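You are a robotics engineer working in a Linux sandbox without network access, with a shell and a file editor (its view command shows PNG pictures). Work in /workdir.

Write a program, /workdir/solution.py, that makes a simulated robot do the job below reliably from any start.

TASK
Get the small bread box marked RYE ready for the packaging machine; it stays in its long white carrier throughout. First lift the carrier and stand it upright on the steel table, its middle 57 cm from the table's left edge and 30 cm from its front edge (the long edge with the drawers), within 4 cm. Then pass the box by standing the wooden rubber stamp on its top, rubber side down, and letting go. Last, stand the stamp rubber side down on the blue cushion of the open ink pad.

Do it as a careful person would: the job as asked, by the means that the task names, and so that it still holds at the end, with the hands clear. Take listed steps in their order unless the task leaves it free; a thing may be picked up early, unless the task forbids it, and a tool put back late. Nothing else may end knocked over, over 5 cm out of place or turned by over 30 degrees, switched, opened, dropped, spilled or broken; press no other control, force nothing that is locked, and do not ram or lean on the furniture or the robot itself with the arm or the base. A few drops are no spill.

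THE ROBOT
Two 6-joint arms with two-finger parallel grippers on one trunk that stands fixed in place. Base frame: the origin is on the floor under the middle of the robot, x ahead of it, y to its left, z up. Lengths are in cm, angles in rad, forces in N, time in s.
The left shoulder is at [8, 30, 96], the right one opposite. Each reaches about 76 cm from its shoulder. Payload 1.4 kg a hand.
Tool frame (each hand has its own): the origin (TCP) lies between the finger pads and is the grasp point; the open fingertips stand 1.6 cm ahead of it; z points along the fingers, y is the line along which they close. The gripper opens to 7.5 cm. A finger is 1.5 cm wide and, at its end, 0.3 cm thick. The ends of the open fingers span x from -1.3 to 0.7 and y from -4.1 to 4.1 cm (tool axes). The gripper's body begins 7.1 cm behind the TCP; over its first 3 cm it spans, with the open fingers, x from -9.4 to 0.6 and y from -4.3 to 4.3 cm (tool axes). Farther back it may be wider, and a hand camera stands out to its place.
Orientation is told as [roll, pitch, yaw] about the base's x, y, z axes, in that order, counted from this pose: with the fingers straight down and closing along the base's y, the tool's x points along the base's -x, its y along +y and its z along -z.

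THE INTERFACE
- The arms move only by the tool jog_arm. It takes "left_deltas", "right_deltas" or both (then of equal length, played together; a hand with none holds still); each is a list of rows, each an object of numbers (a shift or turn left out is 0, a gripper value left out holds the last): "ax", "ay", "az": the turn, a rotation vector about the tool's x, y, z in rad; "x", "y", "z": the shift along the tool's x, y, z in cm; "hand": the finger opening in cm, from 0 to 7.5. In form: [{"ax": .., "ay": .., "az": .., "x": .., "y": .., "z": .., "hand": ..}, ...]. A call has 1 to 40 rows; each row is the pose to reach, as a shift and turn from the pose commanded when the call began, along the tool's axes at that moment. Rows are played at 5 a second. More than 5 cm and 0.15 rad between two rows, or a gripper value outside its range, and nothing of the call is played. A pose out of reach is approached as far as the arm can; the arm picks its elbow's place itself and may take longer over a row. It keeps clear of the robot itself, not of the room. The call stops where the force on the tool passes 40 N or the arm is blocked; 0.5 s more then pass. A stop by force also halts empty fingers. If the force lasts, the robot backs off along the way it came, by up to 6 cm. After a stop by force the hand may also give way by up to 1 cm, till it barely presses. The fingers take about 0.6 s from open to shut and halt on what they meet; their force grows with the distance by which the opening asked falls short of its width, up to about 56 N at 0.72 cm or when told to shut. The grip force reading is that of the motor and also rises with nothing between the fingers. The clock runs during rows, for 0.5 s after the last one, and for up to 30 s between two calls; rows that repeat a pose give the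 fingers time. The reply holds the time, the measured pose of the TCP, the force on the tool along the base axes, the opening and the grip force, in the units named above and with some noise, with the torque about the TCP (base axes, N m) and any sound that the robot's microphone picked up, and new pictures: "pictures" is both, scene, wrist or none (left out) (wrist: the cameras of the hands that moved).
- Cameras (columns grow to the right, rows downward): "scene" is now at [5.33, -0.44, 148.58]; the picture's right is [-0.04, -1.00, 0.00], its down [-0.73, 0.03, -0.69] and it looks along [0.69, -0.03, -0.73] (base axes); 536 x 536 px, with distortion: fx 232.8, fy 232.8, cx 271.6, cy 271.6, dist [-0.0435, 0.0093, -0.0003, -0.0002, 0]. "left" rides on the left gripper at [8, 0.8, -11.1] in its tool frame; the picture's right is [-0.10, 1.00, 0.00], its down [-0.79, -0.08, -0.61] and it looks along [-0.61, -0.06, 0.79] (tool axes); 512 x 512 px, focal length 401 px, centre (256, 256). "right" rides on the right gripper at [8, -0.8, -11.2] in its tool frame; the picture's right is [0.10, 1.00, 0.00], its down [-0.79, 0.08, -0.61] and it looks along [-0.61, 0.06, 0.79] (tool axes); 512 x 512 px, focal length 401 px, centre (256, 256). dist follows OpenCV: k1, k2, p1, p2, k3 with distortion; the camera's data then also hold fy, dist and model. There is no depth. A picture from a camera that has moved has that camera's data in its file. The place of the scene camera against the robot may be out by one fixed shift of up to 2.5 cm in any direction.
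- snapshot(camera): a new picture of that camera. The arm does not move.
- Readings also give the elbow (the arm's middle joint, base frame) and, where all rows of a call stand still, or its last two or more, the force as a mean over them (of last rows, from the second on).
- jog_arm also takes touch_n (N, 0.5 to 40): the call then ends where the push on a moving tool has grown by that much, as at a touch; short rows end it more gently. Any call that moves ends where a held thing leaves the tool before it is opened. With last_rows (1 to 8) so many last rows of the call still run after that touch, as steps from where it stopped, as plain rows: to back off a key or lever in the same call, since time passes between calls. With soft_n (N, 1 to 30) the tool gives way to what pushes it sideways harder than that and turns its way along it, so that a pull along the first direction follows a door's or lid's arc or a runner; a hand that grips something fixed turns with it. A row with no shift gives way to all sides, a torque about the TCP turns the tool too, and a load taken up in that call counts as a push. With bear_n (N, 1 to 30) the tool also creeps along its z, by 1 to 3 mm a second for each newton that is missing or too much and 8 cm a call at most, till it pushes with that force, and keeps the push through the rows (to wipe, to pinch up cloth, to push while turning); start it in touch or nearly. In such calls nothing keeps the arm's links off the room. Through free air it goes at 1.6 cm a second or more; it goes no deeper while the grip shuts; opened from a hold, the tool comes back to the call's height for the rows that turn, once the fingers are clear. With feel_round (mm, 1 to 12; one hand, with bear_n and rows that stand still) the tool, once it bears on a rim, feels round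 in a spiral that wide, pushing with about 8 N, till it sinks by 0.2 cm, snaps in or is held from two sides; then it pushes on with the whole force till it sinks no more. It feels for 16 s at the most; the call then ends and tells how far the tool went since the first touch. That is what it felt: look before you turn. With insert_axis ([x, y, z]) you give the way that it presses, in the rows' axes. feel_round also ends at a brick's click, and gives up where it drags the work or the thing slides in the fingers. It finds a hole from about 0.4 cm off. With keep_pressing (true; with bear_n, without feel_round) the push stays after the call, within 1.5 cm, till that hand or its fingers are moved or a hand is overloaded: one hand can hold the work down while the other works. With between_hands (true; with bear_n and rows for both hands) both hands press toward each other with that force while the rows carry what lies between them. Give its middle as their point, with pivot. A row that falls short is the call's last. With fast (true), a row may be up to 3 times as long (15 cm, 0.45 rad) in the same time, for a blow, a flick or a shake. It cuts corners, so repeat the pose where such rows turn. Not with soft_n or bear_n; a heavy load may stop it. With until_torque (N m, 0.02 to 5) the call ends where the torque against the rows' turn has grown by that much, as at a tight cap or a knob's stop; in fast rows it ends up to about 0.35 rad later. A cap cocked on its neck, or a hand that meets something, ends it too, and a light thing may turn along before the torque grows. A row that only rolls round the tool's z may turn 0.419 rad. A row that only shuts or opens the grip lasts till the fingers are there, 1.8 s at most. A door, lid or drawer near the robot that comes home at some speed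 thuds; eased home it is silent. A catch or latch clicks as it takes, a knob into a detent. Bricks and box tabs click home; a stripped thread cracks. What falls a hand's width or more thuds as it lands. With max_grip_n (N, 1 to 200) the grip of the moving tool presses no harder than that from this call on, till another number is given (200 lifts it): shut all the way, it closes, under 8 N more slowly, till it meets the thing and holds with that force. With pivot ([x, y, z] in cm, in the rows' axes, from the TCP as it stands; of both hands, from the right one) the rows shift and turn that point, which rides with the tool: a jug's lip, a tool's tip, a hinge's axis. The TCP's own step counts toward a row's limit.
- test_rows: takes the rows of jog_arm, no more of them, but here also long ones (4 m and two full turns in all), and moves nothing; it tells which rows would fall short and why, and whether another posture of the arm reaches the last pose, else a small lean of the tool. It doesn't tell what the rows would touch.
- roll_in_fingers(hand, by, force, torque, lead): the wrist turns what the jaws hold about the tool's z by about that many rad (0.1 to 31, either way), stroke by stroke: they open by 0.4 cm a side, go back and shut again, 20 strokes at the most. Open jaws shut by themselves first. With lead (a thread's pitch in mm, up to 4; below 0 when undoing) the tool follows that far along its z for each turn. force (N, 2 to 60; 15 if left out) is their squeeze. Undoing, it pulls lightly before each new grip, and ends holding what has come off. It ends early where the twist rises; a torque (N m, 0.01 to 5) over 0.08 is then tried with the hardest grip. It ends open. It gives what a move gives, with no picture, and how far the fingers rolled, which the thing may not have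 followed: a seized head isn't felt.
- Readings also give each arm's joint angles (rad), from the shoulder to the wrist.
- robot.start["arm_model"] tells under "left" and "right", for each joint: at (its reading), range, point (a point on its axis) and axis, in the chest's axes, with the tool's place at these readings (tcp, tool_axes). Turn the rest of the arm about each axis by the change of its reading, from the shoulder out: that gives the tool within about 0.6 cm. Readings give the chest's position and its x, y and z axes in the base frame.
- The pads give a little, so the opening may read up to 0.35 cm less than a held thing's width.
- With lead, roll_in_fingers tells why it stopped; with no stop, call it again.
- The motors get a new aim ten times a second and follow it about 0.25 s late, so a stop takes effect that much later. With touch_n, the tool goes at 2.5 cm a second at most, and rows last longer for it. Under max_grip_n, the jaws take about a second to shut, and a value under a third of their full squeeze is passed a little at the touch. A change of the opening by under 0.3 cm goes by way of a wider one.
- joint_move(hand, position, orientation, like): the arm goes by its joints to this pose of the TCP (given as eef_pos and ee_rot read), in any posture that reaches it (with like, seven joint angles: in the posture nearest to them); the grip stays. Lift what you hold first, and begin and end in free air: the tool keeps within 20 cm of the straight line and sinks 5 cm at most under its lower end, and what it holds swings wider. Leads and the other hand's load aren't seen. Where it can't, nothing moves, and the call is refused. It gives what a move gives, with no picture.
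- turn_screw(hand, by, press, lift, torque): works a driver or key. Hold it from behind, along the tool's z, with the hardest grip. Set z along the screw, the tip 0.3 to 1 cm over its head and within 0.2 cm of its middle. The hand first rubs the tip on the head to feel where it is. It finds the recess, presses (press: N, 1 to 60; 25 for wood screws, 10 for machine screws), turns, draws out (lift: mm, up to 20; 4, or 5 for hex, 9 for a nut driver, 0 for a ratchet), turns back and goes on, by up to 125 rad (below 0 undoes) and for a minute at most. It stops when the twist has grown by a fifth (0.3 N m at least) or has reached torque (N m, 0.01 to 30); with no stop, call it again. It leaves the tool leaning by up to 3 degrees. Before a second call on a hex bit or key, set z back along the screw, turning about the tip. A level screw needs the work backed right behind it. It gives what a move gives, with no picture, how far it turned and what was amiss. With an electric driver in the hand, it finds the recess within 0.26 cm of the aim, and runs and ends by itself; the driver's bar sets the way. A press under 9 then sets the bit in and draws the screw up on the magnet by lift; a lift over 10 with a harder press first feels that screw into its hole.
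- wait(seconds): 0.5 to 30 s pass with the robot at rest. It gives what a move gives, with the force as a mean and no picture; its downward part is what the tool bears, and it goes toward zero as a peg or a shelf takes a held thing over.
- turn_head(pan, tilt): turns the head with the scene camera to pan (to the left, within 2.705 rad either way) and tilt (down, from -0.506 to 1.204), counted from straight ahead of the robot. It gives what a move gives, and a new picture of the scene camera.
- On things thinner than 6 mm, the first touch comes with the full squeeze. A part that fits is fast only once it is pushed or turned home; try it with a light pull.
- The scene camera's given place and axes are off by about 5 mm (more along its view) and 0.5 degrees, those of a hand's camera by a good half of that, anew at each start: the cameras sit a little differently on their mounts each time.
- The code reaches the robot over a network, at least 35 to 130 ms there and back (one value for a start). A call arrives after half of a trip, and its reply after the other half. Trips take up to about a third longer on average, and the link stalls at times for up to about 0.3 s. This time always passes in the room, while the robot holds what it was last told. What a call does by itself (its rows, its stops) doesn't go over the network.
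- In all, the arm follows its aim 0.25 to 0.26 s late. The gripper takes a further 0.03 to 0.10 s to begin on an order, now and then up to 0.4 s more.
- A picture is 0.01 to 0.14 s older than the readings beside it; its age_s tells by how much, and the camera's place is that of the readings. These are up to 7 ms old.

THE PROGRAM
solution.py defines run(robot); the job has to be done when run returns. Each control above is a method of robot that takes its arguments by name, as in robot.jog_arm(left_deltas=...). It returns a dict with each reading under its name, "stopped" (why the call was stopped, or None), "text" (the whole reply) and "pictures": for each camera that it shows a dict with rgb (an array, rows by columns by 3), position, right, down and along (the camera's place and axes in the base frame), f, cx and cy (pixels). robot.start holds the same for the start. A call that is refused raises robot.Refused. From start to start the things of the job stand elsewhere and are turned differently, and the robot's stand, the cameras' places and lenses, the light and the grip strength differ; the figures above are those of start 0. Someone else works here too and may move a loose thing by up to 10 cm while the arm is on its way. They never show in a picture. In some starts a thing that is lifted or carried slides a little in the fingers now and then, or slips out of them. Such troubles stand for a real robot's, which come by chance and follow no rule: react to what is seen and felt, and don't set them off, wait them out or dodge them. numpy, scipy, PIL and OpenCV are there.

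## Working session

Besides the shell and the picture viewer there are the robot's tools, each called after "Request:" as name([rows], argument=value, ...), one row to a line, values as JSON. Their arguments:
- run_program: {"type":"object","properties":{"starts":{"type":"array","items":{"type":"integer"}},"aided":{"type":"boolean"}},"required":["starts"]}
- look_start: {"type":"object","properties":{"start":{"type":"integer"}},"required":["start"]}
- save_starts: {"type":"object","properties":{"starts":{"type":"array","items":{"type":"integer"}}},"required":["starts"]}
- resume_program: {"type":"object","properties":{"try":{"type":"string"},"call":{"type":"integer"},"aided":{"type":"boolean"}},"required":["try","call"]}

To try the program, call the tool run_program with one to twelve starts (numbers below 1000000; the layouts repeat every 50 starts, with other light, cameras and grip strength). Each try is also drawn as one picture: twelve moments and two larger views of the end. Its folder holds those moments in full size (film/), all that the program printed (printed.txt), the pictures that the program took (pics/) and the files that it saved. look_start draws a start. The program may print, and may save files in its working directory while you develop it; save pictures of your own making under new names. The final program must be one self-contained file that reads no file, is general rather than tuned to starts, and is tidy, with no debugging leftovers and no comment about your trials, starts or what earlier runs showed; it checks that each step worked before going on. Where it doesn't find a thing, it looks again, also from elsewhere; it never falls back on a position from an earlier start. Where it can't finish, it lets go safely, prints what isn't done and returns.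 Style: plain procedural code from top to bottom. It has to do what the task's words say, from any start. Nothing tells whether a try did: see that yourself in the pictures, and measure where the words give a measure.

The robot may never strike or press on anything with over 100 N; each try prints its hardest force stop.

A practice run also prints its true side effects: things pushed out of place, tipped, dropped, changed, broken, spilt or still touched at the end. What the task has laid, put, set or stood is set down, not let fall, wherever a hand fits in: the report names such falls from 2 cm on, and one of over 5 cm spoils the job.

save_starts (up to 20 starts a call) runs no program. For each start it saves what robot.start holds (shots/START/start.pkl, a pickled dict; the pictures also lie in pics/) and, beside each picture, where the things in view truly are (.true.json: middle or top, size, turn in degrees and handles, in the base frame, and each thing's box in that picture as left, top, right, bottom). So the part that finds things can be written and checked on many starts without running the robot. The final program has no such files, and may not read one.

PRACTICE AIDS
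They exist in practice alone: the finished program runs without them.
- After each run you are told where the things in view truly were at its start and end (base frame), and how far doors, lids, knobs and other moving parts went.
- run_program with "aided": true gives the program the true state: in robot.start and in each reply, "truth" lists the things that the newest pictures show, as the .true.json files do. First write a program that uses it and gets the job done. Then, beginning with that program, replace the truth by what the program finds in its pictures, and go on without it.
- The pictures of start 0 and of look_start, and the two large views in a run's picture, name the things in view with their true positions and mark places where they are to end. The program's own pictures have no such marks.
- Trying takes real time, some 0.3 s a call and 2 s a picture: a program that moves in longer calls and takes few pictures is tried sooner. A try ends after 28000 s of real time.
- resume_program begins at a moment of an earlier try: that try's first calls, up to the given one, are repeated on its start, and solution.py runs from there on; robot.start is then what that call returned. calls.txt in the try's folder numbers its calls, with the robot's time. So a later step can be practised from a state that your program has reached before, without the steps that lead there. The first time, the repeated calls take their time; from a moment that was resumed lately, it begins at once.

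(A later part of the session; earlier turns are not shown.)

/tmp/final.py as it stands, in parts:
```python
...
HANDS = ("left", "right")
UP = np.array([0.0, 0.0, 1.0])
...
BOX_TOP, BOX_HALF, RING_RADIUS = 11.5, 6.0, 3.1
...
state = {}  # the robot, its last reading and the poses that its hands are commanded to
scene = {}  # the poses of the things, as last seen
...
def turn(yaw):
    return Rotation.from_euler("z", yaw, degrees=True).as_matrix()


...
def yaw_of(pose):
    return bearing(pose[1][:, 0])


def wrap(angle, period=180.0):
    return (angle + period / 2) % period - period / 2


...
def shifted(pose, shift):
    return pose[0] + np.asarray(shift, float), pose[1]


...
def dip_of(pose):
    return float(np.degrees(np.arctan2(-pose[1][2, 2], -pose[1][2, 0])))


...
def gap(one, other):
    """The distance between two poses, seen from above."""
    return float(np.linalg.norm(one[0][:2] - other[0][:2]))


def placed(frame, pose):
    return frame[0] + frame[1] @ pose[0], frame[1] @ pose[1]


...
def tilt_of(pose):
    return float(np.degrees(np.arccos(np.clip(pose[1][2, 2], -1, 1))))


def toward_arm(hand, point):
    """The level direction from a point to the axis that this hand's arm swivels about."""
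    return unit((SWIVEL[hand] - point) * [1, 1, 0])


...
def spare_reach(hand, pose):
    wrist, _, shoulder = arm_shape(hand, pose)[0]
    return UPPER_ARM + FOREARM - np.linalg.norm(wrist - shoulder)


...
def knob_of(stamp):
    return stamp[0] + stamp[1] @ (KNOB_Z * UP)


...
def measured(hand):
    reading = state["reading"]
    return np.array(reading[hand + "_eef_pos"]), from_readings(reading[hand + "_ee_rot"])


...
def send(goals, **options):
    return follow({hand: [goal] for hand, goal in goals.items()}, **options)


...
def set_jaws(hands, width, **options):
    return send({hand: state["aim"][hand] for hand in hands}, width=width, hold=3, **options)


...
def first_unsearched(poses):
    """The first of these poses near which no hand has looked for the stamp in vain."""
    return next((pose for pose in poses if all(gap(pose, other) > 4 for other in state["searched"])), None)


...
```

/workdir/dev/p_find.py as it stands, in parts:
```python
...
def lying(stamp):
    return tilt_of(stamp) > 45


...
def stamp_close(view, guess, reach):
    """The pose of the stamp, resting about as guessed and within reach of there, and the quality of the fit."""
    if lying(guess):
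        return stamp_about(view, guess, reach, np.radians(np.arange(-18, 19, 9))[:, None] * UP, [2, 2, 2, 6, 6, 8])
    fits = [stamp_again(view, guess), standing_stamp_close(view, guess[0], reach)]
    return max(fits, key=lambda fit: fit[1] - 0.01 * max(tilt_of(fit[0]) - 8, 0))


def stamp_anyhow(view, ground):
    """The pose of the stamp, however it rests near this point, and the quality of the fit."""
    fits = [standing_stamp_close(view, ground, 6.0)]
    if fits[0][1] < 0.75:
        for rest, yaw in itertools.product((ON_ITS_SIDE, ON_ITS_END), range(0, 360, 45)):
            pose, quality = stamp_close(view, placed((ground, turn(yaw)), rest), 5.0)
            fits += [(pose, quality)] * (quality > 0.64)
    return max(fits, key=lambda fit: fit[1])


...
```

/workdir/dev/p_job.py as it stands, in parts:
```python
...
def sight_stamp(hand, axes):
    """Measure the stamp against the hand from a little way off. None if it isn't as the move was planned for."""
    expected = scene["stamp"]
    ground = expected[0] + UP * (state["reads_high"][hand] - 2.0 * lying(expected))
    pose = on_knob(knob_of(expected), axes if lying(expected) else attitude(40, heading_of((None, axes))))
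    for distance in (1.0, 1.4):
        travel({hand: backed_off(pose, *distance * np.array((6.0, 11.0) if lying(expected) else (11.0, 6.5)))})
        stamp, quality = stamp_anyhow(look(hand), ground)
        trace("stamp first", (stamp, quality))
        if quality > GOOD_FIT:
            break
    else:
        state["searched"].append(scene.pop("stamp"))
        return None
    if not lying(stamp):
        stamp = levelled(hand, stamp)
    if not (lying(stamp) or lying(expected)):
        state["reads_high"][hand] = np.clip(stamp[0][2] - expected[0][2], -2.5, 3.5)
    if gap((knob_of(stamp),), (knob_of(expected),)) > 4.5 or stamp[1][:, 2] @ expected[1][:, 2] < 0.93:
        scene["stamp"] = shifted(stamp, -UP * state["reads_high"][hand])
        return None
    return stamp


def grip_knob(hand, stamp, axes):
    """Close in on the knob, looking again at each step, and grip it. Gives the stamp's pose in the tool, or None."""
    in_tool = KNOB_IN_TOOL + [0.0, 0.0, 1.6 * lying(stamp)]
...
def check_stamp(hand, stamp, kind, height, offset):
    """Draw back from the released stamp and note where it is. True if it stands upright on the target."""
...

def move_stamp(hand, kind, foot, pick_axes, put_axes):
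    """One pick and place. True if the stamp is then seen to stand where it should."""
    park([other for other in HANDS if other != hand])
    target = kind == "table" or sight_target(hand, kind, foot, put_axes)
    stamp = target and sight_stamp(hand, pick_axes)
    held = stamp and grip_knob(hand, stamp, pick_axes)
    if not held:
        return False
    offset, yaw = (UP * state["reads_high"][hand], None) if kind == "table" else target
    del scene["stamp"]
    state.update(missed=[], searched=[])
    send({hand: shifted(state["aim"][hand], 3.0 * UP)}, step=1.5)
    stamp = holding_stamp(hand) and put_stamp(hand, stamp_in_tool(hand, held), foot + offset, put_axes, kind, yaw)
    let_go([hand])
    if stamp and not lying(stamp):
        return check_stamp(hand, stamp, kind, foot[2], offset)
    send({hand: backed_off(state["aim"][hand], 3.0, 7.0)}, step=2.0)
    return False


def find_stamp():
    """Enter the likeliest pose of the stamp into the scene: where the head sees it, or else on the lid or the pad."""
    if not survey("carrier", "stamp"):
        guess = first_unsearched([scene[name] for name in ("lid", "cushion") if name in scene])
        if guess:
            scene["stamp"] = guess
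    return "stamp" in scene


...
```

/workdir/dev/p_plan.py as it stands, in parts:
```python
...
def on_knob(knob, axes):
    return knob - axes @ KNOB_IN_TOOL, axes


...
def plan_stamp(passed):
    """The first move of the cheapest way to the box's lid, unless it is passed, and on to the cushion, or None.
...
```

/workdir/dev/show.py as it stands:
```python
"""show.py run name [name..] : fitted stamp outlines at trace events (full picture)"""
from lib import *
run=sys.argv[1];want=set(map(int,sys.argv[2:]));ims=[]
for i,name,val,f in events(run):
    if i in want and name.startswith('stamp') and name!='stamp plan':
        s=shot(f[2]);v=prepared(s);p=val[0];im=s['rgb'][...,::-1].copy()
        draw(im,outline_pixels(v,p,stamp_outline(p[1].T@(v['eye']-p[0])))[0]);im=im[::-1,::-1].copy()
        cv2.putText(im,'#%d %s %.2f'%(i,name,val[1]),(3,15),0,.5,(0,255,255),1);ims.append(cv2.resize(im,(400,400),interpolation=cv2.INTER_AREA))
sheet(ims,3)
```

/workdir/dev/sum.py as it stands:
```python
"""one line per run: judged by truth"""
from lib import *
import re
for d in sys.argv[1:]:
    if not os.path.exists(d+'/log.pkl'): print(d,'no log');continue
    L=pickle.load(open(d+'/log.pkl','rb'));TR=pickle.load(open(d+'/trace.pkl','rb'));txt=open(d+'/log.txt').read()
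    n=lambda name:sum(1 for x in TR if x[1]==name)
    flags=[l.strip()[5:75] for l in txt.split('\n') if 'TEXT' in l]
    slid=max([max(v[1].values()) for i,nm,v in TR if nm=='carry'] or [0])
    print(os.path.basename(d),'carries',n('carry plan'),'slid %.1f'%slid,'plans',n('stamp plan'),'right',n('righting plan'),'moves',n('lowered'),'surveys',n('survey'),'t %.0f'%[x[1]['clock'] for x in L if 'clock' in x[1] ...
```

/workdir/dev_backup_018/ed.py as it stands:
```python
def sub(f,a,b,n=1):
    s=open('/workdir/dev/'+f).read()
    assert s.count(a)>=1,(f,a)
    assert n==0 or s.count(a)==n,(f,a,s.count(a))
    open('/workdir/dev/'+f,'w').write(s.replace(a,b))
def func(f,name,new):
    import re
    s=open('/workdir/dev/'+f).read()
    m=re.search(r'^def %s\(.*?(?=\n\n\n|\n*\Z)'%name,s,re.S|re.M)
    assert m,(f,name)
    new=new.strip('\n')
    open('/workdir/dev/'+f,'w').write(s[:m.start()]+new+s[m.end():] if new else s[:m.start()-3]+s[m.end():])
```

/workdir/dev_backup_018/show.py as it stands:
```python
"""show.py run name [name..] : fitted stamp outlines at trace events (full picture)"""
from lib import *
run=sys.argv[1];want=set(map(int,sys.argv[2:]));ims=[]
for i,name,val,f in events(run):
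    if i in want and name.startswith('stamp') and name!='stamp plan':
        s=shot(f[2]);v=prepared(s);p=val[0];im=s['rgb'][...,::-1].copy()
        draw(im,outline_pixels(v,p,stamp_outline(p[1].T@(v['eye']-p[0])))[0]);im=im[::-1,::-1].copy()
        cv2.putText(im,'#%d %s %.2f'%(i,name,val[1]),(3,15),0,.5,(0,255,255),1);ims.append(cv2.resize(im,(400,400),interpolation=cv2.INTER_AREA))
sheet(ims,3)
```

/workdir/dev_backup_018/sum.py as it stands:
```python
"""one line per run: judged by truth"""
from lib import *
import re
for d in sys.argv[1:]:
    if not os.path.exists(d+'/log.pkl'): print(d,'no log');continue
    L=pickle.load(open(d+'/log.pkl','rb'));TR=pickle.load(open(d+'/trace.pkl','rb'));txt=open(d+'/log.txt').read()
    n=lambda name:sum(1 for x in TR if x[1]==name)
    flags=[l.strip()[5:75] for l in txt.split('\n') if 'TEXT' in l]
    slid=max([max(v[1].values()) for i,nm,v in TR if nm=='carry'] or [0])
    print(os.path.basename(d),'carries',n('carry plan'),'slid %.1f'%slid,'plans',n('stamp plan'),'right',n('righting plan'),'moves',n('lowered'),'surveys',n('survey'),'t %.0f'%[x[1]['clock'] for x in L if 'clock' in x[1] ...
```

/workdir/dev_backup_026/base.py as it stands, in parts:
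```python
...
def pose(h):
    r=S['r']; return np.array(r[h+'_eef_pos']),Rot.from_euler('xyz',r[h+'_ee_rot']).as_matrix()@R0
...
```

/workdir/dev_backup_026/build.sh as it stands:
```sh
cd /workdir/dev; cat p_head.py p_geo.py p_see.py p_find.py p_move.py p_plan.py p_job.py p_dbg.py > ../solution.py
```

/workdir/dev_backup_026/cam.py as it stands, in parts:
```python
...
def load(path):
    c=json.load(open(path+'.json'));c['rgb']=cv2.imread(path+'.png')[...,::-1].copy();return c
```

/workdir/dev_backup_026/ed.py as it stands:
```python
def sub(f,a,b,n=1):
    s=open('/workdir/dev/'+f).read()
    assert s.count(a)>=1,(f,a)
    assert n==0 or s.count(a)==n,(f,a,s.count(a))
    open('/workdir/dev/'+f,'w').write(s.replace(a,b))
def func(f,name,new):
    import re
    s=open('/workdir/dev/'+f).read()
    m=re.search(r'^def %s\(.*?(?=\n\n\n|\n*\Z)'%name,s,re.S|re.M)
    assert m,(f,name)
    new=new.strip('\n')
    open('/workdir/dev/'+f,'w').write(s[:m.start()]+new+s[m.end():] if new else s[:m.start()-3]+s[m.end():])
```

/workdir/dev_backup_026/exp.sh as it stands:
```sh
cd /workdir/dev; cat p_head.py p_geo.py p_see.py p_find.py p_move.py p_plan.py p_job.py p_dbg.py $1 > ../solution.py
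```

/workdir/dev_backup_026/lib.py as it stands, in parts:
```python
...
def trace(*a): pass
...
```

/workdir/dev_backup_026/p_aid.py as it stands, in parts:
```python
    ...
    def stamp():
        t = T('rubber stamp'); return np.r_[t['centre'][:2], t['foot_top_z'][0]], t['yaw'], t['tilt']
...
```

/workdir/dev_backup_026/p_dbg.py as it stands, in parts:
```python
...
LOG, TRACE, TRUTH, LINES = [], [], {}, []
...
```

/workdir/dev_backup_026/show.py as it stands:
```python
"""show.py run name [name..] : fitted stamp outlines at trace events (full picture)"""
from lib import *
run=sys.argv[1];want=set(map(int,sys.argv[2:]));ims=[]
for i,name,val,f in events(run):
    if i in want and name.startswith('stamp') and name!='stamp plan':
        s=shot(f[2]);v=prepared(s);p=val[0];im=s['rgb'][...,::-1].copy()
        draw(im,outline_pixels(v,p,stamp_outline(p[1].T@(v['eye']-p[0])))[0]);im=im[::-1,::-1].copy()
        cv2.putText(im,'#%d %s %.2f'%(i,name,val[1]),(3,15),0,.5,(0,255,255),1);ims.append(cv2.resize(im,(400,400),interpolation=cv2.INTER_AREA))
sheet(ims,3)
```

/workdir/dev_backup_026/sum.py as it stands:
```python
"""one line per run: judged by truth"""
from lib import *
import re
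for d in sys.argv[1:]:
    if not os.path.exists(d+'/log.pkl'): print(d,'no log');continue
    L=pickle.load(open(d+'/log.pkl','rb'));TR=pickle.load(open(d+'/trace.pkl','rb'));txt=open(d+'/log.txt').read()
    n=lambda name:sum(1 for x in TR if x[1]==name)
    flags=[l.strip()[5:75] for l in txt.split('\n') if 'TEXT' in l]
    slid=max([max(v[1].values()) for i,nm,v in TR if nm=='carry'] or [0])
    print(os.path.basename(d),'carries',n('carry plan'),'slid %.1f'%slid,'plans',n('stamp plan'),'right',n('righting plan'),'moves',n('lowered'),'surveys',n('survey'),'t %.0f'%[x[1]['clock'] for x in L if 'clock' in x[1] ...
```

Request:
run_program(starts=[121,122,123,124,125,126,127,128,129,201,162,161], aided=true)

```text
start 121: the program ran to its end; ended at 192 s after 116 calls; force stops 0; side effects: none; picture: runs/028_start121/film.png
truly, at the start (base frame, cm): walled loaf carrier middle [41.7, -10.1, 92.9], turned 0.0 degrees; buffer table top [75.0, -24.0, 86.0], turned -90.0 degrees; rubber stamp middle [40.0, 23.4, 89.9], turned -44.0 degrees; small rye bread box middle [42.2, -10.0, 92.0], turned -90.0 degrees; ink pad top [63.7, 16.5, 87.4], turned 86.0 degrees; ink pad middle [60.1, 16.7, 86.8], turned 86.0 degrees; small white bread box middle [69.2, 31.0, 91.5], turned -92.0 degrees; tool drawer middle [52.5, 11.0, 74.3], slid to 0.0 (shut 0.0, open 36.0); supply drawer middle [52.5, -59.0, 74.3], slid to 0.0 (shut 0.0, open 36.0); bread block middle [75.0, -45.0, 91.9]; writing pad middle [75.0, -65.0, 86.4], turned -94.0 degrees
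truly, at the end (base frame, cm): walled loaf carrier middle [65.8, -10.7, 92.9], turned 0.0 degrees; buffer table top [75.0, -24.0, 86.0], turned -90.0 degrees; rubber stamp middle [62.9, 17.6, 91.3], turned -93.0 degrees; small rye bread box middle [66.3, -10.6, 92.0], turned -90.0 degrees; ink pad top [63.7, 16.5, 87.4], turned 86.0 degrees; supply drawer middle [52.5, -59.0, 74.3], slid to 0.0 (shut 0.0, open 36.0)
truly, parts that move: tool drawer slides from 0 (shut) to 360 (open) mm: 0 at the start, 0 to 0 on the way, 0 at the end; supply drawer slides from 0 (shut) to 360 (open) mm: 0 at the start, 0 to 0 on the way, 0 at the end; feed pusher slides from 0 (shut) to 1280 (open) mm: 0 at the start, 0 to 0 on the way, 0 at the end
Done.

start 122: the program ran to its end; ended at 191 s after 114 calls; force stops 0; side effects: none; picture: runs/028_start122/film.png
truly, at the start (base frame, cm): walled loaf carrier middle [44.5, -2.7, 92.9], turned 0.0 degrees; buffer table top [70.0, -24.0, 86.0], turned -90.0 degrees; rubber stamp middle [35.9, 21.9, 89.9], turned 161.0 degrees; small rye bread box middle [45.0, -2.6, 92.0], turned -90.0 degrees; ink pad top [59.4, 22.3, 87.4], turned -165.0 degrees; ink pad middle [60.3, 18.8, 86.8], turned -165.0 degrees; tool drawer middle [47.5, 11.0, 74.3], slid to 0.0 (shut 0.0, open 36.0); supply drawer middle [47.5, -59.0, 74.3], slid to 0.0 (shut 0.0, open 36.0); small white bread box middle [72.0, 38.4, 91.5], turned -92.0 degrees; bread block middle [70.0, -45.0, 91.9]
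truly, at the end (base frame, cm): walled loaf carrier middle [60.9, -9.5, 92.9], turned 1.0 degrees; buffer table top [70.0, -24.0, 86.0], turned -90.0 degrees; rubber stamp middle [58.1, 22.6, 91.3], turned -168.0 degrees; small rye bread box middle [61.4, -9.3, 92.0], turned -89.0 degrees; ink pad top [59.4, 22.3, 87.4], turned -165.0 degrees; supply drawer middle [47.5, -59.0, 74.3], slid to 0.0 (shut 0.0, open 36.0); bread block middle [70.0, -45.0, 91.9]
truly, parts that move: tool drawer slides from 0 (shut) to 360 (open) mm: 0 at the start, 0 to 0 on the way, 0 at the end; supply drawer slides from 0 (shut) to 360 (open) mm: 0 at the start, 0 to 0 on the way, 0 at the end; feed pusher slides from 0 (shut) to 1280 (open) mm: 0 at the start, 0 to 0 on the way, 0 at the end
Done.

start 123: the program ran to its end; ended at 187 s after 112 calls; force stops 0; side effects: none; picture: runs/028_start123/film.png
truly, at the start (base frame, cm): walled loaf carrier middle [44.5, -10.4, 92.9], turned 0.0 degrees; buffer table top [70.0, -29.0, 86.0], turned -90.0 degrees; rubber stamp middle [37.2, 20.0, 89.9], turned -153.0 degrees; small rye bread box middle [45.0, -10.3, 92.0], turned -90.0 degrees; ink pad top [52.5, 20.9, 87.4], turned -33.0 degrees; ink pad middle [54.5, 23.9, 86.8], turned -33.0 degrees; tool drawer middle [47.5, 6.0, 74.3], slid to 0.0 (shut 0.0, open 36.0); supply drawer middle [47.5, -64.0, 74.3], slid to 0.0 (shut 0.0, open 36.0); small white bread box middle [72.0, 30.7, 91.5], turned -92.0 degrees; bread block middle [70.0, -50.0, 91.9]; writing pad middle [70.0, -70.0, 86.4], turned -94.0 degrees
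truly, at the end (base frame, cm): walled loaf carrier middle [60.9, -15.1, 92.9], turned 0.0 degrees; buffer table top [70.0, -29.0, 86.0], turned -90.0 degrees; rubber stamp middle [51.4, 20.9, 91.3], turned 148.0 degrees; small rye bread box middle [61.4, -15.0, 92.0], turned -90.0 degrees; ink pad top [52.5, 20.9, 87.4], turned -33.0 degrees; supply drawer middle [47.5, -64.0, 74.3], slid to 0.0 (shut 0.0, open 36.0); ink pad middle [54.5, 23.9, 86.8], turned -33.0 degrees
truly, parts that move: tool drawer slides from 0 (shut) to 360 (open) mm: 0 at the start, 0 to 0 on the way, 0 at the end; supply drawer slides from 0 (shut) to 360 (open) mm: 0 at the start, 0 to 0 on the way, 0 at the end; feed pusher slides from 0 (shut) to 1280 (open) mm: 0 at the start, 0 to 0 on the way, 0 at the end
Done.

start 124: the program ran to its end; ended at 232 s after 135 calls; force stops 0; side effects: none; picture: runs/028_start124/film.png
truly, at the start (base frame, cm): walled loaf carrier middle [49.5, -1.1, 92.9], turned 0.0 degrees; buffer table top [75.0, -24.0, 86.0], turned -90.0 degrees; rubber stamp middle [45.6, 36.4, 89.9], turned -77.0 degrees; small rye bread box middle [50.0, -1.0, 92.0], turned -90.0 degrees; ink pad top [60.9, 31.0, 87.4], turned 26.0 degrees; ink pad middle [59.3, 34.3, 86.8], turned 26.0 degrees; tool drawer middle [52.5, 11.0, 74.3], slid to 0.0 (shut 0.0, open 36.0); supply drawer middle [52.5, -59.0, 74.3], slid to 0.0 (shut 0.0, open 36.0); bread block middle [75.0, -45.0, 91.9]
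truly, at the end (base frame, cm): walled loaf carrier middle [65.7, -10.8, 92.9], turned -1.0 degrees; buffer table top [75.0, -24.0, 86.0], turned -90.0 degrees; rubber stamp middle [59.4, 30.8, 91.3], turned -155.0 degrees; small rye bread box middle [66.2, -10.6, 92.0], turned -91.0 degrees; ink pad top [60.9, 31.0, 87.4], turned 26.0 degrees; ink pad middle [59.3, 34.3, 86.8], turned 26.0 degrees; supply drawer middle [52.5, -59.0, 74.3], slid to 0.0 (shut 0.0, open 36.0)
truly, parts that move: tool drawer slides from 0 (shut) to 360 (open) mm: 0 at the start, 0 to 0 on the way, 0 at the end; supply drawer slides from 0 (shut) to 360 (open) mm: 0 at the start, 0 to 0 on the way, 0 at the end; feed pusher slides from 0 (shut) to 1280 (open) mm: 0 at the start, 0 to 0 on the way, 0 at the end
Done.

start 125: the program ran to its end; ended at 169 s after 96 calls; force stops 0; side effects: none; picture: runs/028_start125/film.png
truly, at the start (base frame, cm): walled loaf carrier middle [43.7, -10.1, 92.9], turned 0.0 degrees; buffer table top [75.0, -24.0, 86.0], turned -90.0 degrees; rubber stamp middle [39.2, 14.2, 89.9], turned -129.0 degrees; small rye bread box middle [44.2, -10.0, 92.0], turned -90.0 degrees; ink pad top [51.6, 21.0, 87.4], turned -90.0 degrees; ink pad middle [55.2, 21.0, 86.8], turned -90.0 degrees; tool drawer middle [52.5, 11.0, 74.3], slid to 0.0 (shut 0.0, open 36.0); supply drawer middle [52.5, -59.0, 74.3], slid to 0.0 (shut 0.0, open 36.0); small white bread box middle [71.2, 31.0, 91.5], turned -92.0 degrees; bread block middle [75.0, -45.0, 91.9]; writing pad middle [75.0, -65.0, 86.4], turned -94.0 degrees
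truly, at the end (base frame, cm): walled loaf carrier middle [65.9, -11.1, 92.9], turned 0.0 degrees; buffer table top [75.0, -24.0, 86.0], turned -90.0 degrees; rubber stamp middle [51.0, 20.2, 91.3], turned -92.0 degrees; small rye bread box middle [66.4, -11.0, 92.0], turned -90.0 degrees; ink pad top [51.6, 21.0, 87.4], turned -90.0 degrees; ink pad middle [55.2, 21.0, 86.8], turned -90.0 degrees; supply drawer middle [52.5, -59.0, 74.3], slid to 0.0 (shut 0.0, open 36.0)
truly, parts that move: tool drawer slides from 0 (shut) to 360 (open) mm: 0 at the start, 0 to 0 on the way, 0 at the end; supply drawer slides from 0 (shut) to 360 (open) mm: 0 at the start, 0 to 0 on the way, 0 at the end; feed pusher slides from 0 (shut) to 1280 (open) mm: 0 at the start, 0 to 0 on the way, 0 at the end
Done.

start 126: the program ran to its end; ended at 220 s after 128 calls; force stops 0; side effects: none; picture: runs/028_start126/film.png
truly, at the start (base frame, cm): walled loaf carrier middle [54.5, -20.2, 92.9], turned 0.0 degrees; buffer table top [80.0, -29.0, 86.0], turned -90.0 degrees; rubber stamp middle [43.8, 12.3, 89.9], turned 76.0 degrees; small rye bread box middle [55.0, -20.1, 92.0], turned -90.0 degrees; ink pad top [64.8, 11.5, 87.4], turned 1.0 degrees; ink pad middle [64.7, 15.1, 86.8], turned 1.0 degrees; tool drawer middle [57.5, 6.0, 74.3], slid to 0.0 (shut 0.0, open 36.0); small white bread box middle [82.0, 20.9, 91.5], turned -92.0 degrees
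truly, at the end (base frame, cm): walled loaf carrier middle [70.7, -15.1, 92.9], turned 0.0 degrees; buffer table top [80.0, -29.0, 86.0], turned -90.0 degrees; rubber stamp middle [64.3, 11.7, 91.3], turned -1.0 degrees; small rye bread box middle [71.2, -15.0, 92.0], turned -90.0 degrees; ink pad top [64.8, 11.5, 87.4], turned 1.0 degrees
truly, parts that move: tool drawer slides from 0 (shut) to 360 (open) mm: 0 at the start, 0 to 0 on the way, 0 at the end; supply drawer slides from 0 (shut) to 360 (open) mm: 0 at the start, 0 to 0 on the way, 0 at the end; feed pusher slides from 0 (shut) to 1280 (open) mm: 0 at the start, 0 to 0 on the way, 0 at the end
Done.

start 127: the program ran to its end; ended at 233 s after 132 calls; force stops 0; side effects: none; picture: runs/028_start127/film.png
truly, at the start (base frame, cm): walled loaf carrier middle [54.5, -1.2, 92.9], turned 0.0 degrees; buffer table top [80.0, -19.0, 86.0], turned -90.0 degrees; rubber stamp middle [48.8, 27.9, 89.9], turned -128.0 degrees; small rye bread box middle [55.0, -1.1, 92.0], turned -90.0 degrees; ink pad middle [62.4, 38.9, 86.8], turned 90.0 degrees; tool drawer middle [57.5, 16.0, 74.3], slid to 0.0 (shut 0.0, open 36.0); supply drawer middle [57.5, -54.0, 74.3], slid to 0.0 (shut 0.0, open 36.0); bread block middle [80.0, -40.0, 91.9]; small white bread box middle [82.0, 39.9, 91.5], turned -92.0 degrees
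truly, at the end (base frame, cm): walled loaf carrier middle [70.8, -5.3, 92.9], turned 0.0 degrees; buffer table top [80.0, -19.0, 86.0], turned -90.0 degrees; rubber stamp middle [65.0, 38.4, 91.3], turned -91.0 degrees; small rye bread box middle [71.3, -5.1, 92.0], turned -90.0 degrees; ink pad top [66.0, 38.9, 87.4], turned 90.0 degrees; ink pad middle [62.4, 38.9, 86.8], turned 90.0 degrees
truly, parts that move: tool drawer slides from 0 (shut) to 360 (open) mm: 0 at the start, 0 to 0 on the way, 0 at the end; supply drawer slides from 0 (shut) to 360 (open) mm: 0 at the start, 0 to 0 on the way, 0 at the end; feed pusher slides from 0 (shut) to 1280 (open) mm: 0 at the start, 0 to 0 on the way, 0 at the end
Done.

start 128: the program ran to its end; ended at 190 s after 111 calls; force stops 0; side effects: none; picture: runs/028_start128/film.png
truly, at the start (base frame, cm): walled loaf carrier middle [49.5, -9.0, 92.9], turned 0.0 degrees; buffer table top [75.0, -34.0, 86.0], turned -90.0 degrees; rubber stamp middle [43.9, 16.4, 89.9], turned -109.0 degrees; small rye bread box middle [50.0, -8.9, 92.0], turned -90.0 degrees; ink pad top [62.9, 24.7, 87.4], turned 30.0 degrees; ink pad middle [61.1, 27.8, 86.8], turned 30.0 degrees; tool drawer middle [52.5, 1.0, 74.3], slid to 0.0 (shut 0.0, open 36.0); small white bread box middle [77.0, 32.1, 91.5], turned -92.0 degrees
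truly, at the end (base frame, cm): walled loaf carrier middle [65.9, -19.8, 92.9], turned 0.0 degrees; buffer table top [75.0, -34.0, 86.0], turned -90.0 degrees; rubber stamp middle [61.6, 25.3, 91.3], turned -152.0 degrees; small rye bread box middle [66.4, -19.7, 92.0], turned -90.0 degrees; ink pad top [62.9, 24.7, 87.4], turned 30.0 degrees
truly, parts that move: tool drawer slides from 0 (shut) to 360 (open) mm: 0 at the start, 0 to 0 on the way, 0 at the end; supply drawer slides from 0 (shut) to 360 (open) mm: 0 at the start, 0 to 0 on the way, 0 at the end; feed pusher slides from 0 (shut) to 1280 (open) mm: 0 at the start, 0 to 0 on the way, 0 at the end
Done.

start 129: the program ran to its end; ended at 224 s after 122 calls; force stops 0; side effects: none; picture: runs/028_start129/film.png
truly, at the start (base frame, cm): walled loaf carrier middle [48.5, -5.1, 92.9], turned 0.0 degrees; buffer table top [80.0, -19.0, 86.0], turned -90.0 degrees; rubber stamp middle [45.6, 23.0, 89.9], turned 17.0 degrees; small rye bread box middle [49.0, -5.0, 92.0], turned -90.0 degrees; ink pad top [64.3, 32.9, 87.4], turned 96.0 degrees; ink pad middle [60.7, 32.5, 86.8], turned 96.0 degrees; tool drawer middle [57.5, 16.0, 74.3], slid to 0.0 (shut 0.0, open 36.0); supply drawer middle [57.5, -54.0, 74.3], slid to 0.0 (shut 0.0, open 36.0)
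truly, at the end (base frame, cm): walled loaf carrier middle [70.2, -5.5, 92.9], turned 0.0 degrees; buffer table top [80.0, -19.0, 86.0], turned -90.0 degrees; rubber stamp middle [64.2, 32.5, 91.3], turned 94.0 degrees; small rye bread box middle [70.7, -5.3, 92.0], turned -90.0 degrees; ink pad top [64.3, 32.9, 87.4], turned 96.0 degrees
truly, parts that move: tool drawer slides from 0 (shut) to 360 (open) mm: 0 at the start, 0 to 0 on the way, 0 at the end; supply drawer slides from 0 (shut) to 360 (open) mm: 0 at the start, 0 to 0 on the way, 0 at the end; feed pusher slides from 0 (shut) to 1280 (open) mm: 0 at the start, 0 to 0 on the way, 0 at the end
Done.

start 201: the program ran to its end; ended at 279 s after 100 calls; force stops 0; side effects: none; picture: runs/028_start201/film.png
truly, at the start (base frame, cm): walled loaf carrier middle [58.2, -15.1, 92.9], turned 0.0 degrees; buffer table top [90.0, -29.0, 86.0], turned -90.0 degrees; rubber stamp middle [55.0, 20.2, 89.9], turned -166.0 degrees; small rye bread box middle [58.7, -15.0, 92.0], turned -90.0 degrees; ink pad top [72.4, 24.5, 87.4], turned 176.0 degrees; ink pad middle [72.2, 20.9, 86.8], turned 176.0 degrees; tool drawer middle [67.5, 6.0, 74.3], slid to 0.0 (shut 0.0, open 36.0)
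truly, at the end (base frame, cm): walled loaf carrier middle [78.5, -13.9, 92.9], turned 8.0 degrees; rubber stamp middle [76.7, -13.7, 101.4], turned -178.0 degrees; small rye bread box middle [79.0, -13.7, 92.0], turned -82.0 degrees; ink pad top [72.4, 24.5, 87.4], turned 176.0 degrees
truly, parts that move: tool drawer slides from 0 (shut) to 360 (open) mm: 0 at the start, 0 to 0 on the way, 0 at the end; supply drawer slides from 0 (shut) to 360 (open) mm: 0 at the start, 0 to 0 on the way, 0 at the end; feed pusher slides from 0 (shut) to 1280 (open) mm: 0 at the start, 0 to 0 on the way, 0 at the end
Not done: standing the stamp on the ink pad

start 162: the program ran to its end; ended at 236 s after 139 calls; force stops 0; side effects: none; picture: runs/028_start162/film.png
truly, at the start (base frame, cm): walled loaf carrier middle [49.5, 0.7, 92.9], turned 0.0 degrees; buffer table top [75.0, -24.0, 86.0], turned -90.0 degrees; rubber stamp middle [47.4, 37.5, 89.9], turned -170.0 degrees; small rye bread box middle [50.0, 0.8, 92.0], turned -90.0 degrees; ink pad top [58.8, 26.9, 87.4], turned -3.0 degrees; ink pad middle [59.0, 30.5, 86.8], turned -3.0 degrees; tool drawer middle [52.5, 11.0, 74.3], slid to 0.0 (shut 0.0, open 36.0); supply drawer middle [52.5, -59.0, 74.3], slid to 0.0 (shut 0.0, open 36.0); bread block middle [75.0, -45.0, 91.9]; small white bread box middle [77.0, 41.8, 91.5], turned -92.0 degrees
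truly, at the end (base frame, cm): walled loaf carrier middle [65.8, -9.1, 92.9], turned 2.0 degrees; buffer table top [75.0, -24.0, 86.0], turned -90.0 degrees; rubber stamp middle [57.7, 27.2, 91.3], turned 177.0 degrees; small rye bread box middle [66.3, -8.9, 92.0], turned -88.0 degrees; ink pad top [58.8, 26.9, 87.4], turned -3.0 degrees; supply drawer middle [52.5, -59.0, 74.3], slid to 0.0 (shut 0.0, open 36.0)
truly, parts that move: tool drawer slides from 0 (shut) to 360 (open) mm: 0 at the start, 0 to 0 on the way, 0 at the end; supply drawer slides from 0 (shut) to 360 (open) mm: 0 at the start, 0 to 0 on the way, 0 at the end; feed pusher slides from 0 (shut) to 1280 (open) mm: 0 at the start, 0 to 0 on the way, 0 at the end
Done.

start 161: the program ran to its end; ended at 170 s after 94 calls; force stops 0; side effects: none; picture: runs/028_start161/film.png
truly, at the start (base frame, cm): walled loaf carrier middle [41.9, -10.1, 92.9], turned 0.0 degrees; buffer table top [75.0, -24.0, 86.0], turned -90.0 degrees; rubber stamp middle [40.5, 21.2, 89.9], turned -164.0 degrees; small rye bread box middle [42.4, -10.0, 92.0], turned -90.0 degrees; ink pad top [49.8, 21.0, 87.4], turned -90.0 degrees; ink pad middle [53.4, 21.0, 86.8], turned -90.0 degrees; tool drawer middle [52.5, 11.0, 74.3], slid to 0.0 (shut 0.0, open 36.0); supply drawer middle [52.5, -59.0, 74.3], slid to 0.0 (shut 0.0, open 36.0); small white bread box middle [69.4, 31.0, 91.5], turned -92.0 degrees; bread block middle [75.0, -45.0, 91.9]; writing pad middle [75.0, -65.0, 86.4], turned -94.0 degrees
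truly, at the end (base frame, cm): walled loaf carrier middle [65.5, -8.5, 92.9], turned 3.0 degrees; buffer table top [75.0, -24.0, 86.0], turned -90.0 degrees; rubber stamp middle [49.0, 19.9, 91.3], turned -92.0 degrees; small rye bread box middle [66.0, -8.4, 92.0], turned -87.0 degrees; ink pad top [49.8, 21.0, 87.4], turned -90.0 degrees; ink pad middle [53.4, 21.0, 86.8], turned -90.0 degrees; supply drawer middle [52.5, -59.0, 74.3], slid to 0.0 (shut 0.0, open 36.0)
truly, parts that move: tool drawer slides from 0 (shut) to 360 (open) mm: 0 at the start, 0 to 0 on the way, 0 at the end; supply drawer slides from 0 (shut) to 360 (open) mm: 0 at the start, 0 to 0 on the way, 0 at the end; feed pusher slides from 0 (shut) to 1280 (open) mm: 0 at the start, 0 to 0 on the way, 0 at the end
Done.
```

```bash
cd /workdir/dev; python3 sum.py ../runs/028_* | cut -c1-170; sed -n '/off goal/,$p' ../runs/028_start201/log.txt | grep -v 'white\|bread block' | cut -c1-200 | tail -90
```

```text
028_start121 carries 1 slid 0.6 plans 3 right 0 moves 3 surveys 4 t 192 [] 
028_start122 carries 1 slid 0.6 plans 3 right 0 moves 3 surveys 4 t 191 [] 
028_start123 carries 1 slid 0.0 plans 3 right 0 moves 3 surveys 4 t 187 [] 
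028_start124 carries 1 slid 0.4 plans 4 right 0 moves 4 surveys 4 t 232 [] 
028_start125 carries 1 slid 0.0 plans 2 right 0 moves 2 surveys 4 t 168 [] 
028_start126 carries 1 slid 0.0 plans 3 right 0 moves 3 surveys 4 t 220 [] 
028_start127 carries 1 slid 0.0 plans 4 right 0 moves 4 surveys 4 t 233 [] 
028_start128 carries 1 slid 0.4 plans 3 right 0 moves 3 surveys 4 t 190 [] 
028_start129 carries 1 slid 0.0 plans 3 right 0 moves 3 surveys 4 t 224 [] 
028_start161 carries 1 slid 0.0 plans 2 right 0 moves 2 surveys 4 t 170 [] 
028_start162 carries 1 slid 0.0 plans 4 right 0 moves 4 surveys 4 t 236 [] 
028_start201 carries 1 slid 0.1 plans 3 right 1 moves 1 surveys 10 t 279 ['stopped in row 7 (right hand): the held thing left the tool; the comma'] 
#46 snapshot ['right']
>> stamp first (<56.1 21.0 86.9 y18 t3>, 0.84)
#47 r [52.9, 19.8, 94.5] dip 3 hd 30 q 1.36 Fz 1 w 7.49 t 94
#48 snapshot ['right']
>> stamp near (<56.1 20.4 87.5 y13 t4>, 0.82)
#49 r [56.2, 20.8, 93.4] dip 3 hd 30 q 1.14 Fz 2 w 7.49 t 97
#50 snapshot ['right']
>> stamp near (<55.7 20.6 87.5 y14 t3>, 0.66)
#51 r [56.2, 20.7, 93.4] dip 3 hd 30 q 1.14 Fz 1 w 2.80 t 100
      = rubber stamp [55.2, 19.9, 89.9] y-168.0 t1
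#52 r [56.2, 20.6, 93.7] dip 5 hd 30 q 1.12 Fz -3 w 2.80 t 102
      = rubber stamp [55.1, 19.7, 90.1] y-168.0 t2
#53 snapshot ['right']
>> stamp held (<55.5 19.7 87.7 y9 t2>, 0.71)
#54 r [77.2, -12.6, 108.1] dip 4 hd 20 q 0.52 Fz -2 w 2.80 t 111
      = rubber stamp [76.0, -13.4, 105.0] y-178.0 t2
#55 r [77.6, -12.5, 104.8] dip 6 hd 20 q 0.56 Fz 0 w 2.80 t 113
      = rubber stamp [76.3, -13.3, 101.6] y-178.0 t4
#56 snapshot ['right']
>> stamp held (<77.1 -13.1 99.0 y2 t1>, 0.68)
#57 snapshot ['scene']
>> target now (<78.9 -12.6 97.5 y3 t0>, <79.1 -13.5 97.5 y7 t0>)
#58 r [77.3, -12.6, 104.8] dip 5 hd 20 q 0.68 Fz 2 w 2.80 t 117
      = rubber stamp [76.1, -13.3, 101.5] y-178.0 t3
#59 r [77.2, -12.6, 104.7] dip 4 hd 20 q 0.75 Fz 1 w 2.80 t 119
      = rubber stamp [76.0, -13.3, 101.5] y-178.0 t2
#60 r [77.1, -12.5, 104.6] dip 3 hd 20 q 0.80 Fz 1 w 2.80 t 120
      = rubber stamp [76.0, -13.3, 101.4] y-178.0 t2
>> lowered None
#61 r [77.1, -12.6, 104.6] dip 3 hd 20 q 0.80 Fz 0 w 2.80 t 122
      = rubber stamp [76.0, -13.3, 101.5] y-178.0 t2
#62 r [77.1, -12.5, 104.6] dip 3 hd 20 q 0.80 Fz 1 w 7.50 t 123
      = rubber stamp [76.1, -13.2, 101.4] y-178.0 t0
#63 r [72.7, -14.0, 104.6] dip 4 hd 20 q 1.23 Fz -1 w 7.50 t 126
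#64 r [69.2, -15.3, 106.2] dip 30 hd 20 q 0.39 Fz -2 w 7.50 t 132
#65 snapshot ['right']
>> stamp put (<77.4 -13.4 98.3 y5 t5>, 0.79)
#66 r [28.4, -48.0, 110.4] dip 35 hd -25 q 1.98 Fz 2 w 7.50 t 141
#67 turn_head [0.08, 0.87]
>> survey {carrier: <78.5 -13.9 86.0 y8 t0>, lid: <79.2 -13.6 97.5 y8 t0>, cushion: <72.4 24.7 87.4 y-2 t0>, boxes: (<86.4 26.5 86.0 y-2 t0>, <90.6 -50.3 86.0 y24 t0>)}
>> stamp plan (right, table, [56.78, 13.03, 86.0], 4, 10, 10, 18.44)
#68 r [60.6, -17.4, 110.1] dip 39 hd 9 q 0.69 Fz -5 w 7.50 t 151
#69 snapshot ['right']
>> stamp first (<77.3 -13.1 97.8 y5 t4>, 0.78)
#70 r [73.8, -13.0, 105.4] dip 3 hd 10 q 1.11 Fz 0 w 7.50 t 157
#71 snapshot ['right']
>> stamp near (<76.8 -13.6 98.6 y2 t4>, 0.79)
#72 r [77.0, -13.0, 104.7] dip 3 hd 10 q 0.82 Fz -1 w 7.50 t 161
#73 snapshot ['right']
>> stamp near (<76.8 -13.7 98.7 y2 t4>, 0.57)
#74 r [77.1, -13.1, 104.6] dip 4 hd 10 q 0.81 Fz -0 w 2.83 t 164
      = rubber stamp [76.1, -13.3, 101.4] y-178.0 t1
#75 r [77.1, -13.0, 107.6] dip 4 hd 10 q 0.65 Fz 1 w 0.00 t 166
   TEXT stopped in row 7 (right hand): the held thing left the tool; the commanded pose is now the measured one
      = rubber stamp [76.7, -13.7, 101.4] y-178.0 t0
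#76 r [77.1, -13.0, 107.6] dip 4 hd 10 q 0.65 Fz 1 w 0.00 t 167
#77 r [77.1, -13.1, 107.4] dip 4 hd 10 q 0.65 Fz 1 w 7.50 t 169
#78 r [74.5, -13.6, 112.7] dip 5 hd 10 q 0.65 Fz -4 w 7.50 t 171
#79 r [28.0, -48.0, 109.8] dip 35 hd -25 q 1.99 Fz -3 w 7.50 t 176
#80 joint_move ['right', [28.0, -48.0, 110.0], [-2.7755575615628914e-17, -0.9599310885968811, -0.43633231299858233], [-0.833, -0.539, 0.0, 1.991, 0.773, 1.253, -0.232]]
#81 turn_head [0.08, 0.87]
>> survey {carrier: <78.5 -13.9 86.0 y8 t0>, lid: <79.0 -13.5 97.5 y8 t0>, cushion: <72.4 24.7 87.4 y-2 t0>, boxes: (<86.4 26.5 86.0 y-2 t0>, <90.6 -50.3 86.0 y22 t0>), stamp: <86.4 33.7 86.0 y21 t0>}
#82 turn_head [0.08, 0.87]
#83 turn_head [0.3, 0.95]
#84 turn_head [-0.15, 0.8]
#85 turn_head [0.1, 1.1]
>> survey {carrier: <78.5 -13.9 86.0 y8 t0>, lid: <79.0 -13.5 97.5 y8 t0>, cushion: <72.4 24.7 87.4 y-2 t0>, boxes: (<86.7 26.5 86.0 y-2 t0>, <90.7 -50.2 86.0 y19 t0>)}
#86 turn_head [0.08, 0.87]
>> survey {carrier: <78.5 -13.9 86.0 y8 t0>, lid: <79.1 -13.5 97.5 y8 t0>, cushion: <72.4 24.7 87.4 y-2 t0>, boxes: (<86.2 26.4 86.0 y-2 t0>, <90.9 -50.5 86.0 y8 t0>), stamp: <88.7 -47.2 86.0 y148 t0>
#87 turn_head [0.08, 0.87]
#88 turn_head [0.3, 0.95]
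#89 turn_head [-0.15, 0.8]
#90 turn_head [0.1, 1.1]
>> survey {carrier: <78.5 -13.9 86.0 y8 t0>, lid: <79.1 -13.6 97.5 y8 t0>, cushion: <72.4 24.7 87.4 y-2 t0>, boxes: (<86.3 26.4 86.0 y-2 t0>, <90.7 -50.3 86.0 y19 t0>)}
>> stamp plan (left, cushion, [72.43, 24.71, 87.4], 26, 0, 0, 4.46)
#91 l [68.6, 25.0, 95.0] dip 25 hd 1 q 1.42 Fz 2 w 7.48 t 242
#92 snapshot ['left']
>> cushion close <71.5 24.4 87.9 y-4 t0>
#93 l [62.1, 25.2, 99.2] dip 40 hd 1 q 1.29 Fz -1 w 7.48 t 246
#94 snapshot ['left']
>> stamp first (<72.0 23.0 95.0 y171 t106>, 0.74)
#95 l [27.9, 48.1, 109.9] dip 35 hd 25 q 2.00 Fz 1 w 7.48 t 259
#96 turn_head [0.08, 0.87]
>> survey {carrier: <78.5 -13.9 86.0 y8 t0>, lid: <79.2 -13.5 97.5 y8 t0>, cushion: <72.4 24.7 87.4 y-2 t0>, boxes: (<86.2 26.4 86.0 y-2 t0>, <90.9 -50.5 86.0 y8 t0>)}
>> righting plan None
#97 turn_head [0.08, 0.87]
#98 turn_head [0.3, 0.95]
#99 turn_head [-0.15, 0.8]
#100 turn_head [0.1, 1.1]
>> survey {carrier: <78.5 -13.9 86.0 y8 t0>, lid: <79.2 -13.5 97.5 y8 t0>, cushion: <72.4 24.7 87.4 y-2 t0>, boxes: (<86.8 26.5 86.0 y-2 t0>, <90.9 -50.5 86.0 y8 t0>)}
```

```bash
cd /workdir/dev; python3 show.py ../runs/028_start201 94 69 73
```

```text
(no output)
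```

View /workdir/dev/m.png

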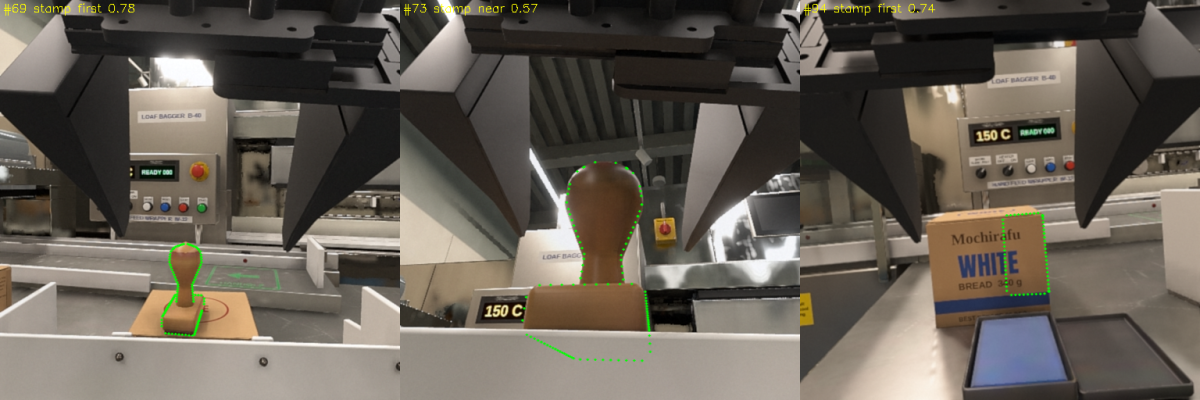

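```bash
cd /workdir/dev; cat > t_deep.py <<'E'
from lib import *
TR=pickle.load(open('../runs/028_start201/trace.pkl','rb'))
sv=[v for i,n,v in TR if n=='survey'][2];scene.update(sv);scene['table']=np.array([51,42,86.]),np.eye(3)
print([v for i,n,v in TR if n=='stamp plan'])
for rh in (0,1,2):
  state.update(missed=[],searched=[],reads_high=dict.fromkeys(HANDS,rh))
  out=[]
  for x in (75.5,76.5,77.5,78,78.5,79,80):
    scene['stamp']=np.array([x,-13.4,97.5]),turn(5);p=plan_stamp(True)
    out.append((x,p and (p[0][0],p[1],round(dip_of((0,p[3]))),round(spare_reach(p[0],on_knob(knob_of(scene['stamp']),p[3])),1))))
  print(rh,out)
E
python3 t_deep.py | sed 's/np.float64//g;s/np.int64//g'
```

```text
[('right', 'lid', array([ 76.51526468, -14.10037803,  97.49995854]), 4, (30), (20), (35.59220694486512)), ('right', 'table', array([56.78334767, 13.03265542, 86.00001123]), 4, (10), (10), (18.436855186333293)), ('left', 'cushion', array([72.42982624, 24.70629007, 87.40038259]), 26, (0), (0), (4.462655123207913))]
0 [(75.5, ('r', 'table', 4, (3.1))), (76.5, ('r', 'table', 4, (2.2))), (77.5, ('r', 'table', 4, (1.4))), (78, ('r', 'table', 4, (0.9))), (78.5, None), (79, None), (80, None)]
1 [(75.5, ('r', 'table', 4, (3.1))), (76.5, ('r', 'table', 4, (2.2))), (77.5, ('r', 'table', 4, (1.4))), (78, ('r', 'table', 4, (0.9))), (78.5, None), (79, None), (80, None)]
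2 [(75.5, ('r', 'table', 4, (3.1))), (76.5, ('r', 'table', 4, (2.3))), (77.5, ('r', 'table', 4, (1.4))), (78, ('r', 'table', 4, (0.9))), (78.5, None), (79, None), (80, None)]
```

```bash
cd /workdir/dev; python3 - <<'E'
from ed import *
sub('p_find.py','''            pose, quality = stamp_close(view, placed((ground, turn(yaw)), rest), 5.0)
            fits += [(pose, quality)] * (quality > 0.64)
''','''            pose, quality = stamp_close(view, placed((ground, turn(yaw)), rest), 5.0)
            if quality > 0.64 and abs(pose[0][2] - ground[2] - rest[0][2]) < 3.5:
                fits.append((pose, quality))
''')
sub('p_job.py','''        scene["stamp"] = shifted(stamp, -UP * state["reads_high"][hand])
        return None
    return stamp
''','''        scene["stamp"] = shifted(stamp, -UP * state["reads_high"][hand])
        return None
    if not lying(stamp) and abs(wrap(yaw_of(stamp) - yaw_of(expected))) > 20:
        scene["stamp"] = expected[0], stamp[1]
        return None
    return stamp
''')
sub('p_job.py','''def move_stamp(hand, kind, foot, pick_axes, put_axes):''','''def front_of_lid():
    """Where a hand looks for the stamp on the lid, since the head can't tell its wood from the card."""
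    return shifted(scene["lid"], 2.7 * toward_arm("right", scene["lid"][0]))


def move_stamp(hand, kind, foot, pick_axes, put_axes):''')
sub('p_job.py','''        return check_stamp(hand, stamp, kind, foot[2], offset)
''','''        return check_stamp(hand, stamp, kind, foot[2], offset)
    if gap(measured(hand), scene["lid"]) < BOX_HALF + 1:
        scene["stamp"] = front_of_lid()
''')
sub('p_job.py','''        guess = first_unsearched([scene[name] for name in ("lid", "cushion") if name in scene])
''','''        guess = first_unsearched([front_of_lid(), scene.get("cushion", front_of_lid())])
''')
E
cat > t_yaw.py <<'E'
from lib import *
o=[];lz=[]
for run in sys.argv[1:]:
    try: TR=pickle.load(open(run+'/trace.pkl','rb'))
    except Exception: continue
    st=None;done=False
    for i,n,v in TR:
        if n=='survey' and 'stamp' in v: st=v['stamp']
        if n=='stamp first' and not done and st: o.append(round(abs(wrap(yaw_of(v[0])-yaw_of(st)))));done=True
        if n=='stamp first' and lying(v[0]) and v[1]>.5: lz.append((run[-8:],round(v[0][0][2]-86,1),round(tilt_of(v[0]))))
print(sorted(o)[-12:],len(o));print(lz)
E
python3 t_yaw.py ../runs/01[5-9]_* ../runs/02*| sed 's/np.float64//g'; sed -n '/^def find_stamp/,/^def bring_stamp/p' p_job.py
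```

```text
[4, 4, 4, 4, 5, 5, 5, 5, 5, 7, 7, 82] 80
[('_start19', (13.5), 95), ('_start19', (6.9), 94), ('_start21', (1.8), 116), ('_start21', (0.6), 107), ('_start21', (1.8), 120), ('_start21', (1.8), 120), ('_start21', (1.8), 119), ('_start21', (0.5), 106), ('_start21', (2.0), 120), ('_start21', (1.0), 108), ('_start21', (2.0), 118), ('_start21', (1.9), 119), ('_start21', (0.5), 106), ('_start21', (0.5), 106), ('_start21', (0.8), 106), ('_start21', (1.8), 119), ('_start62', (3.7), 100), ('_start62', (3.0), 106), ('_start62', (5.3), 112), ('_start62', (1.1), 110), ('start201', (9.0), 106)]
def find_stamp():
    """Enter the likeliest pose of the stamp into the scene: where the head sees it, or else on the lid or the pad."""
    if not survey("carrier", "stamp"):
        guess = first_unsearched([front_of_lid(), scene.get("cushion", front_of_lid())])
        if guess:
            scene["stamp"] = guess
    return "stamp" in scene


def bring_stamp(kind):
```

```bash
cd /workdir/dev; python3 - <<'E'
from ed import *
sub('p_job.py','first_unsearched([front_of_lid(), scene.get("cushion", front_of_lid())])','first_unsearched(filter(None, (front_of_lid(), scene.get("cushion"))))')
E
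cat > x4.py <<'E'

DONE = set(); _sit = stamp_in_tool
def stamp_in_tool(hand, held):
    held = _sit(hand, held)
    where = 'lid' if gap(measured(hand), scene['lid']) < 7 else 'cushion' if gap(measured(hand), scene['cushion']) < 5 else None
    if where:
        key = where, sum(1 for x in TRACE if x[1] == 'stamp put' and x[2][0][0][2] > 93) > 0
        if key not in DONE:
            DONE.add(key); trace('FAKE drop', key)
            set_jaws([hand], 7.0); send({hand: shifted(state['aim'][hand], 3.5 * UP)}, step=1.5); set_jaws([hand], 0.0)
    return held
E
bash exp.sh x4.py
```

```text
(no output)
```

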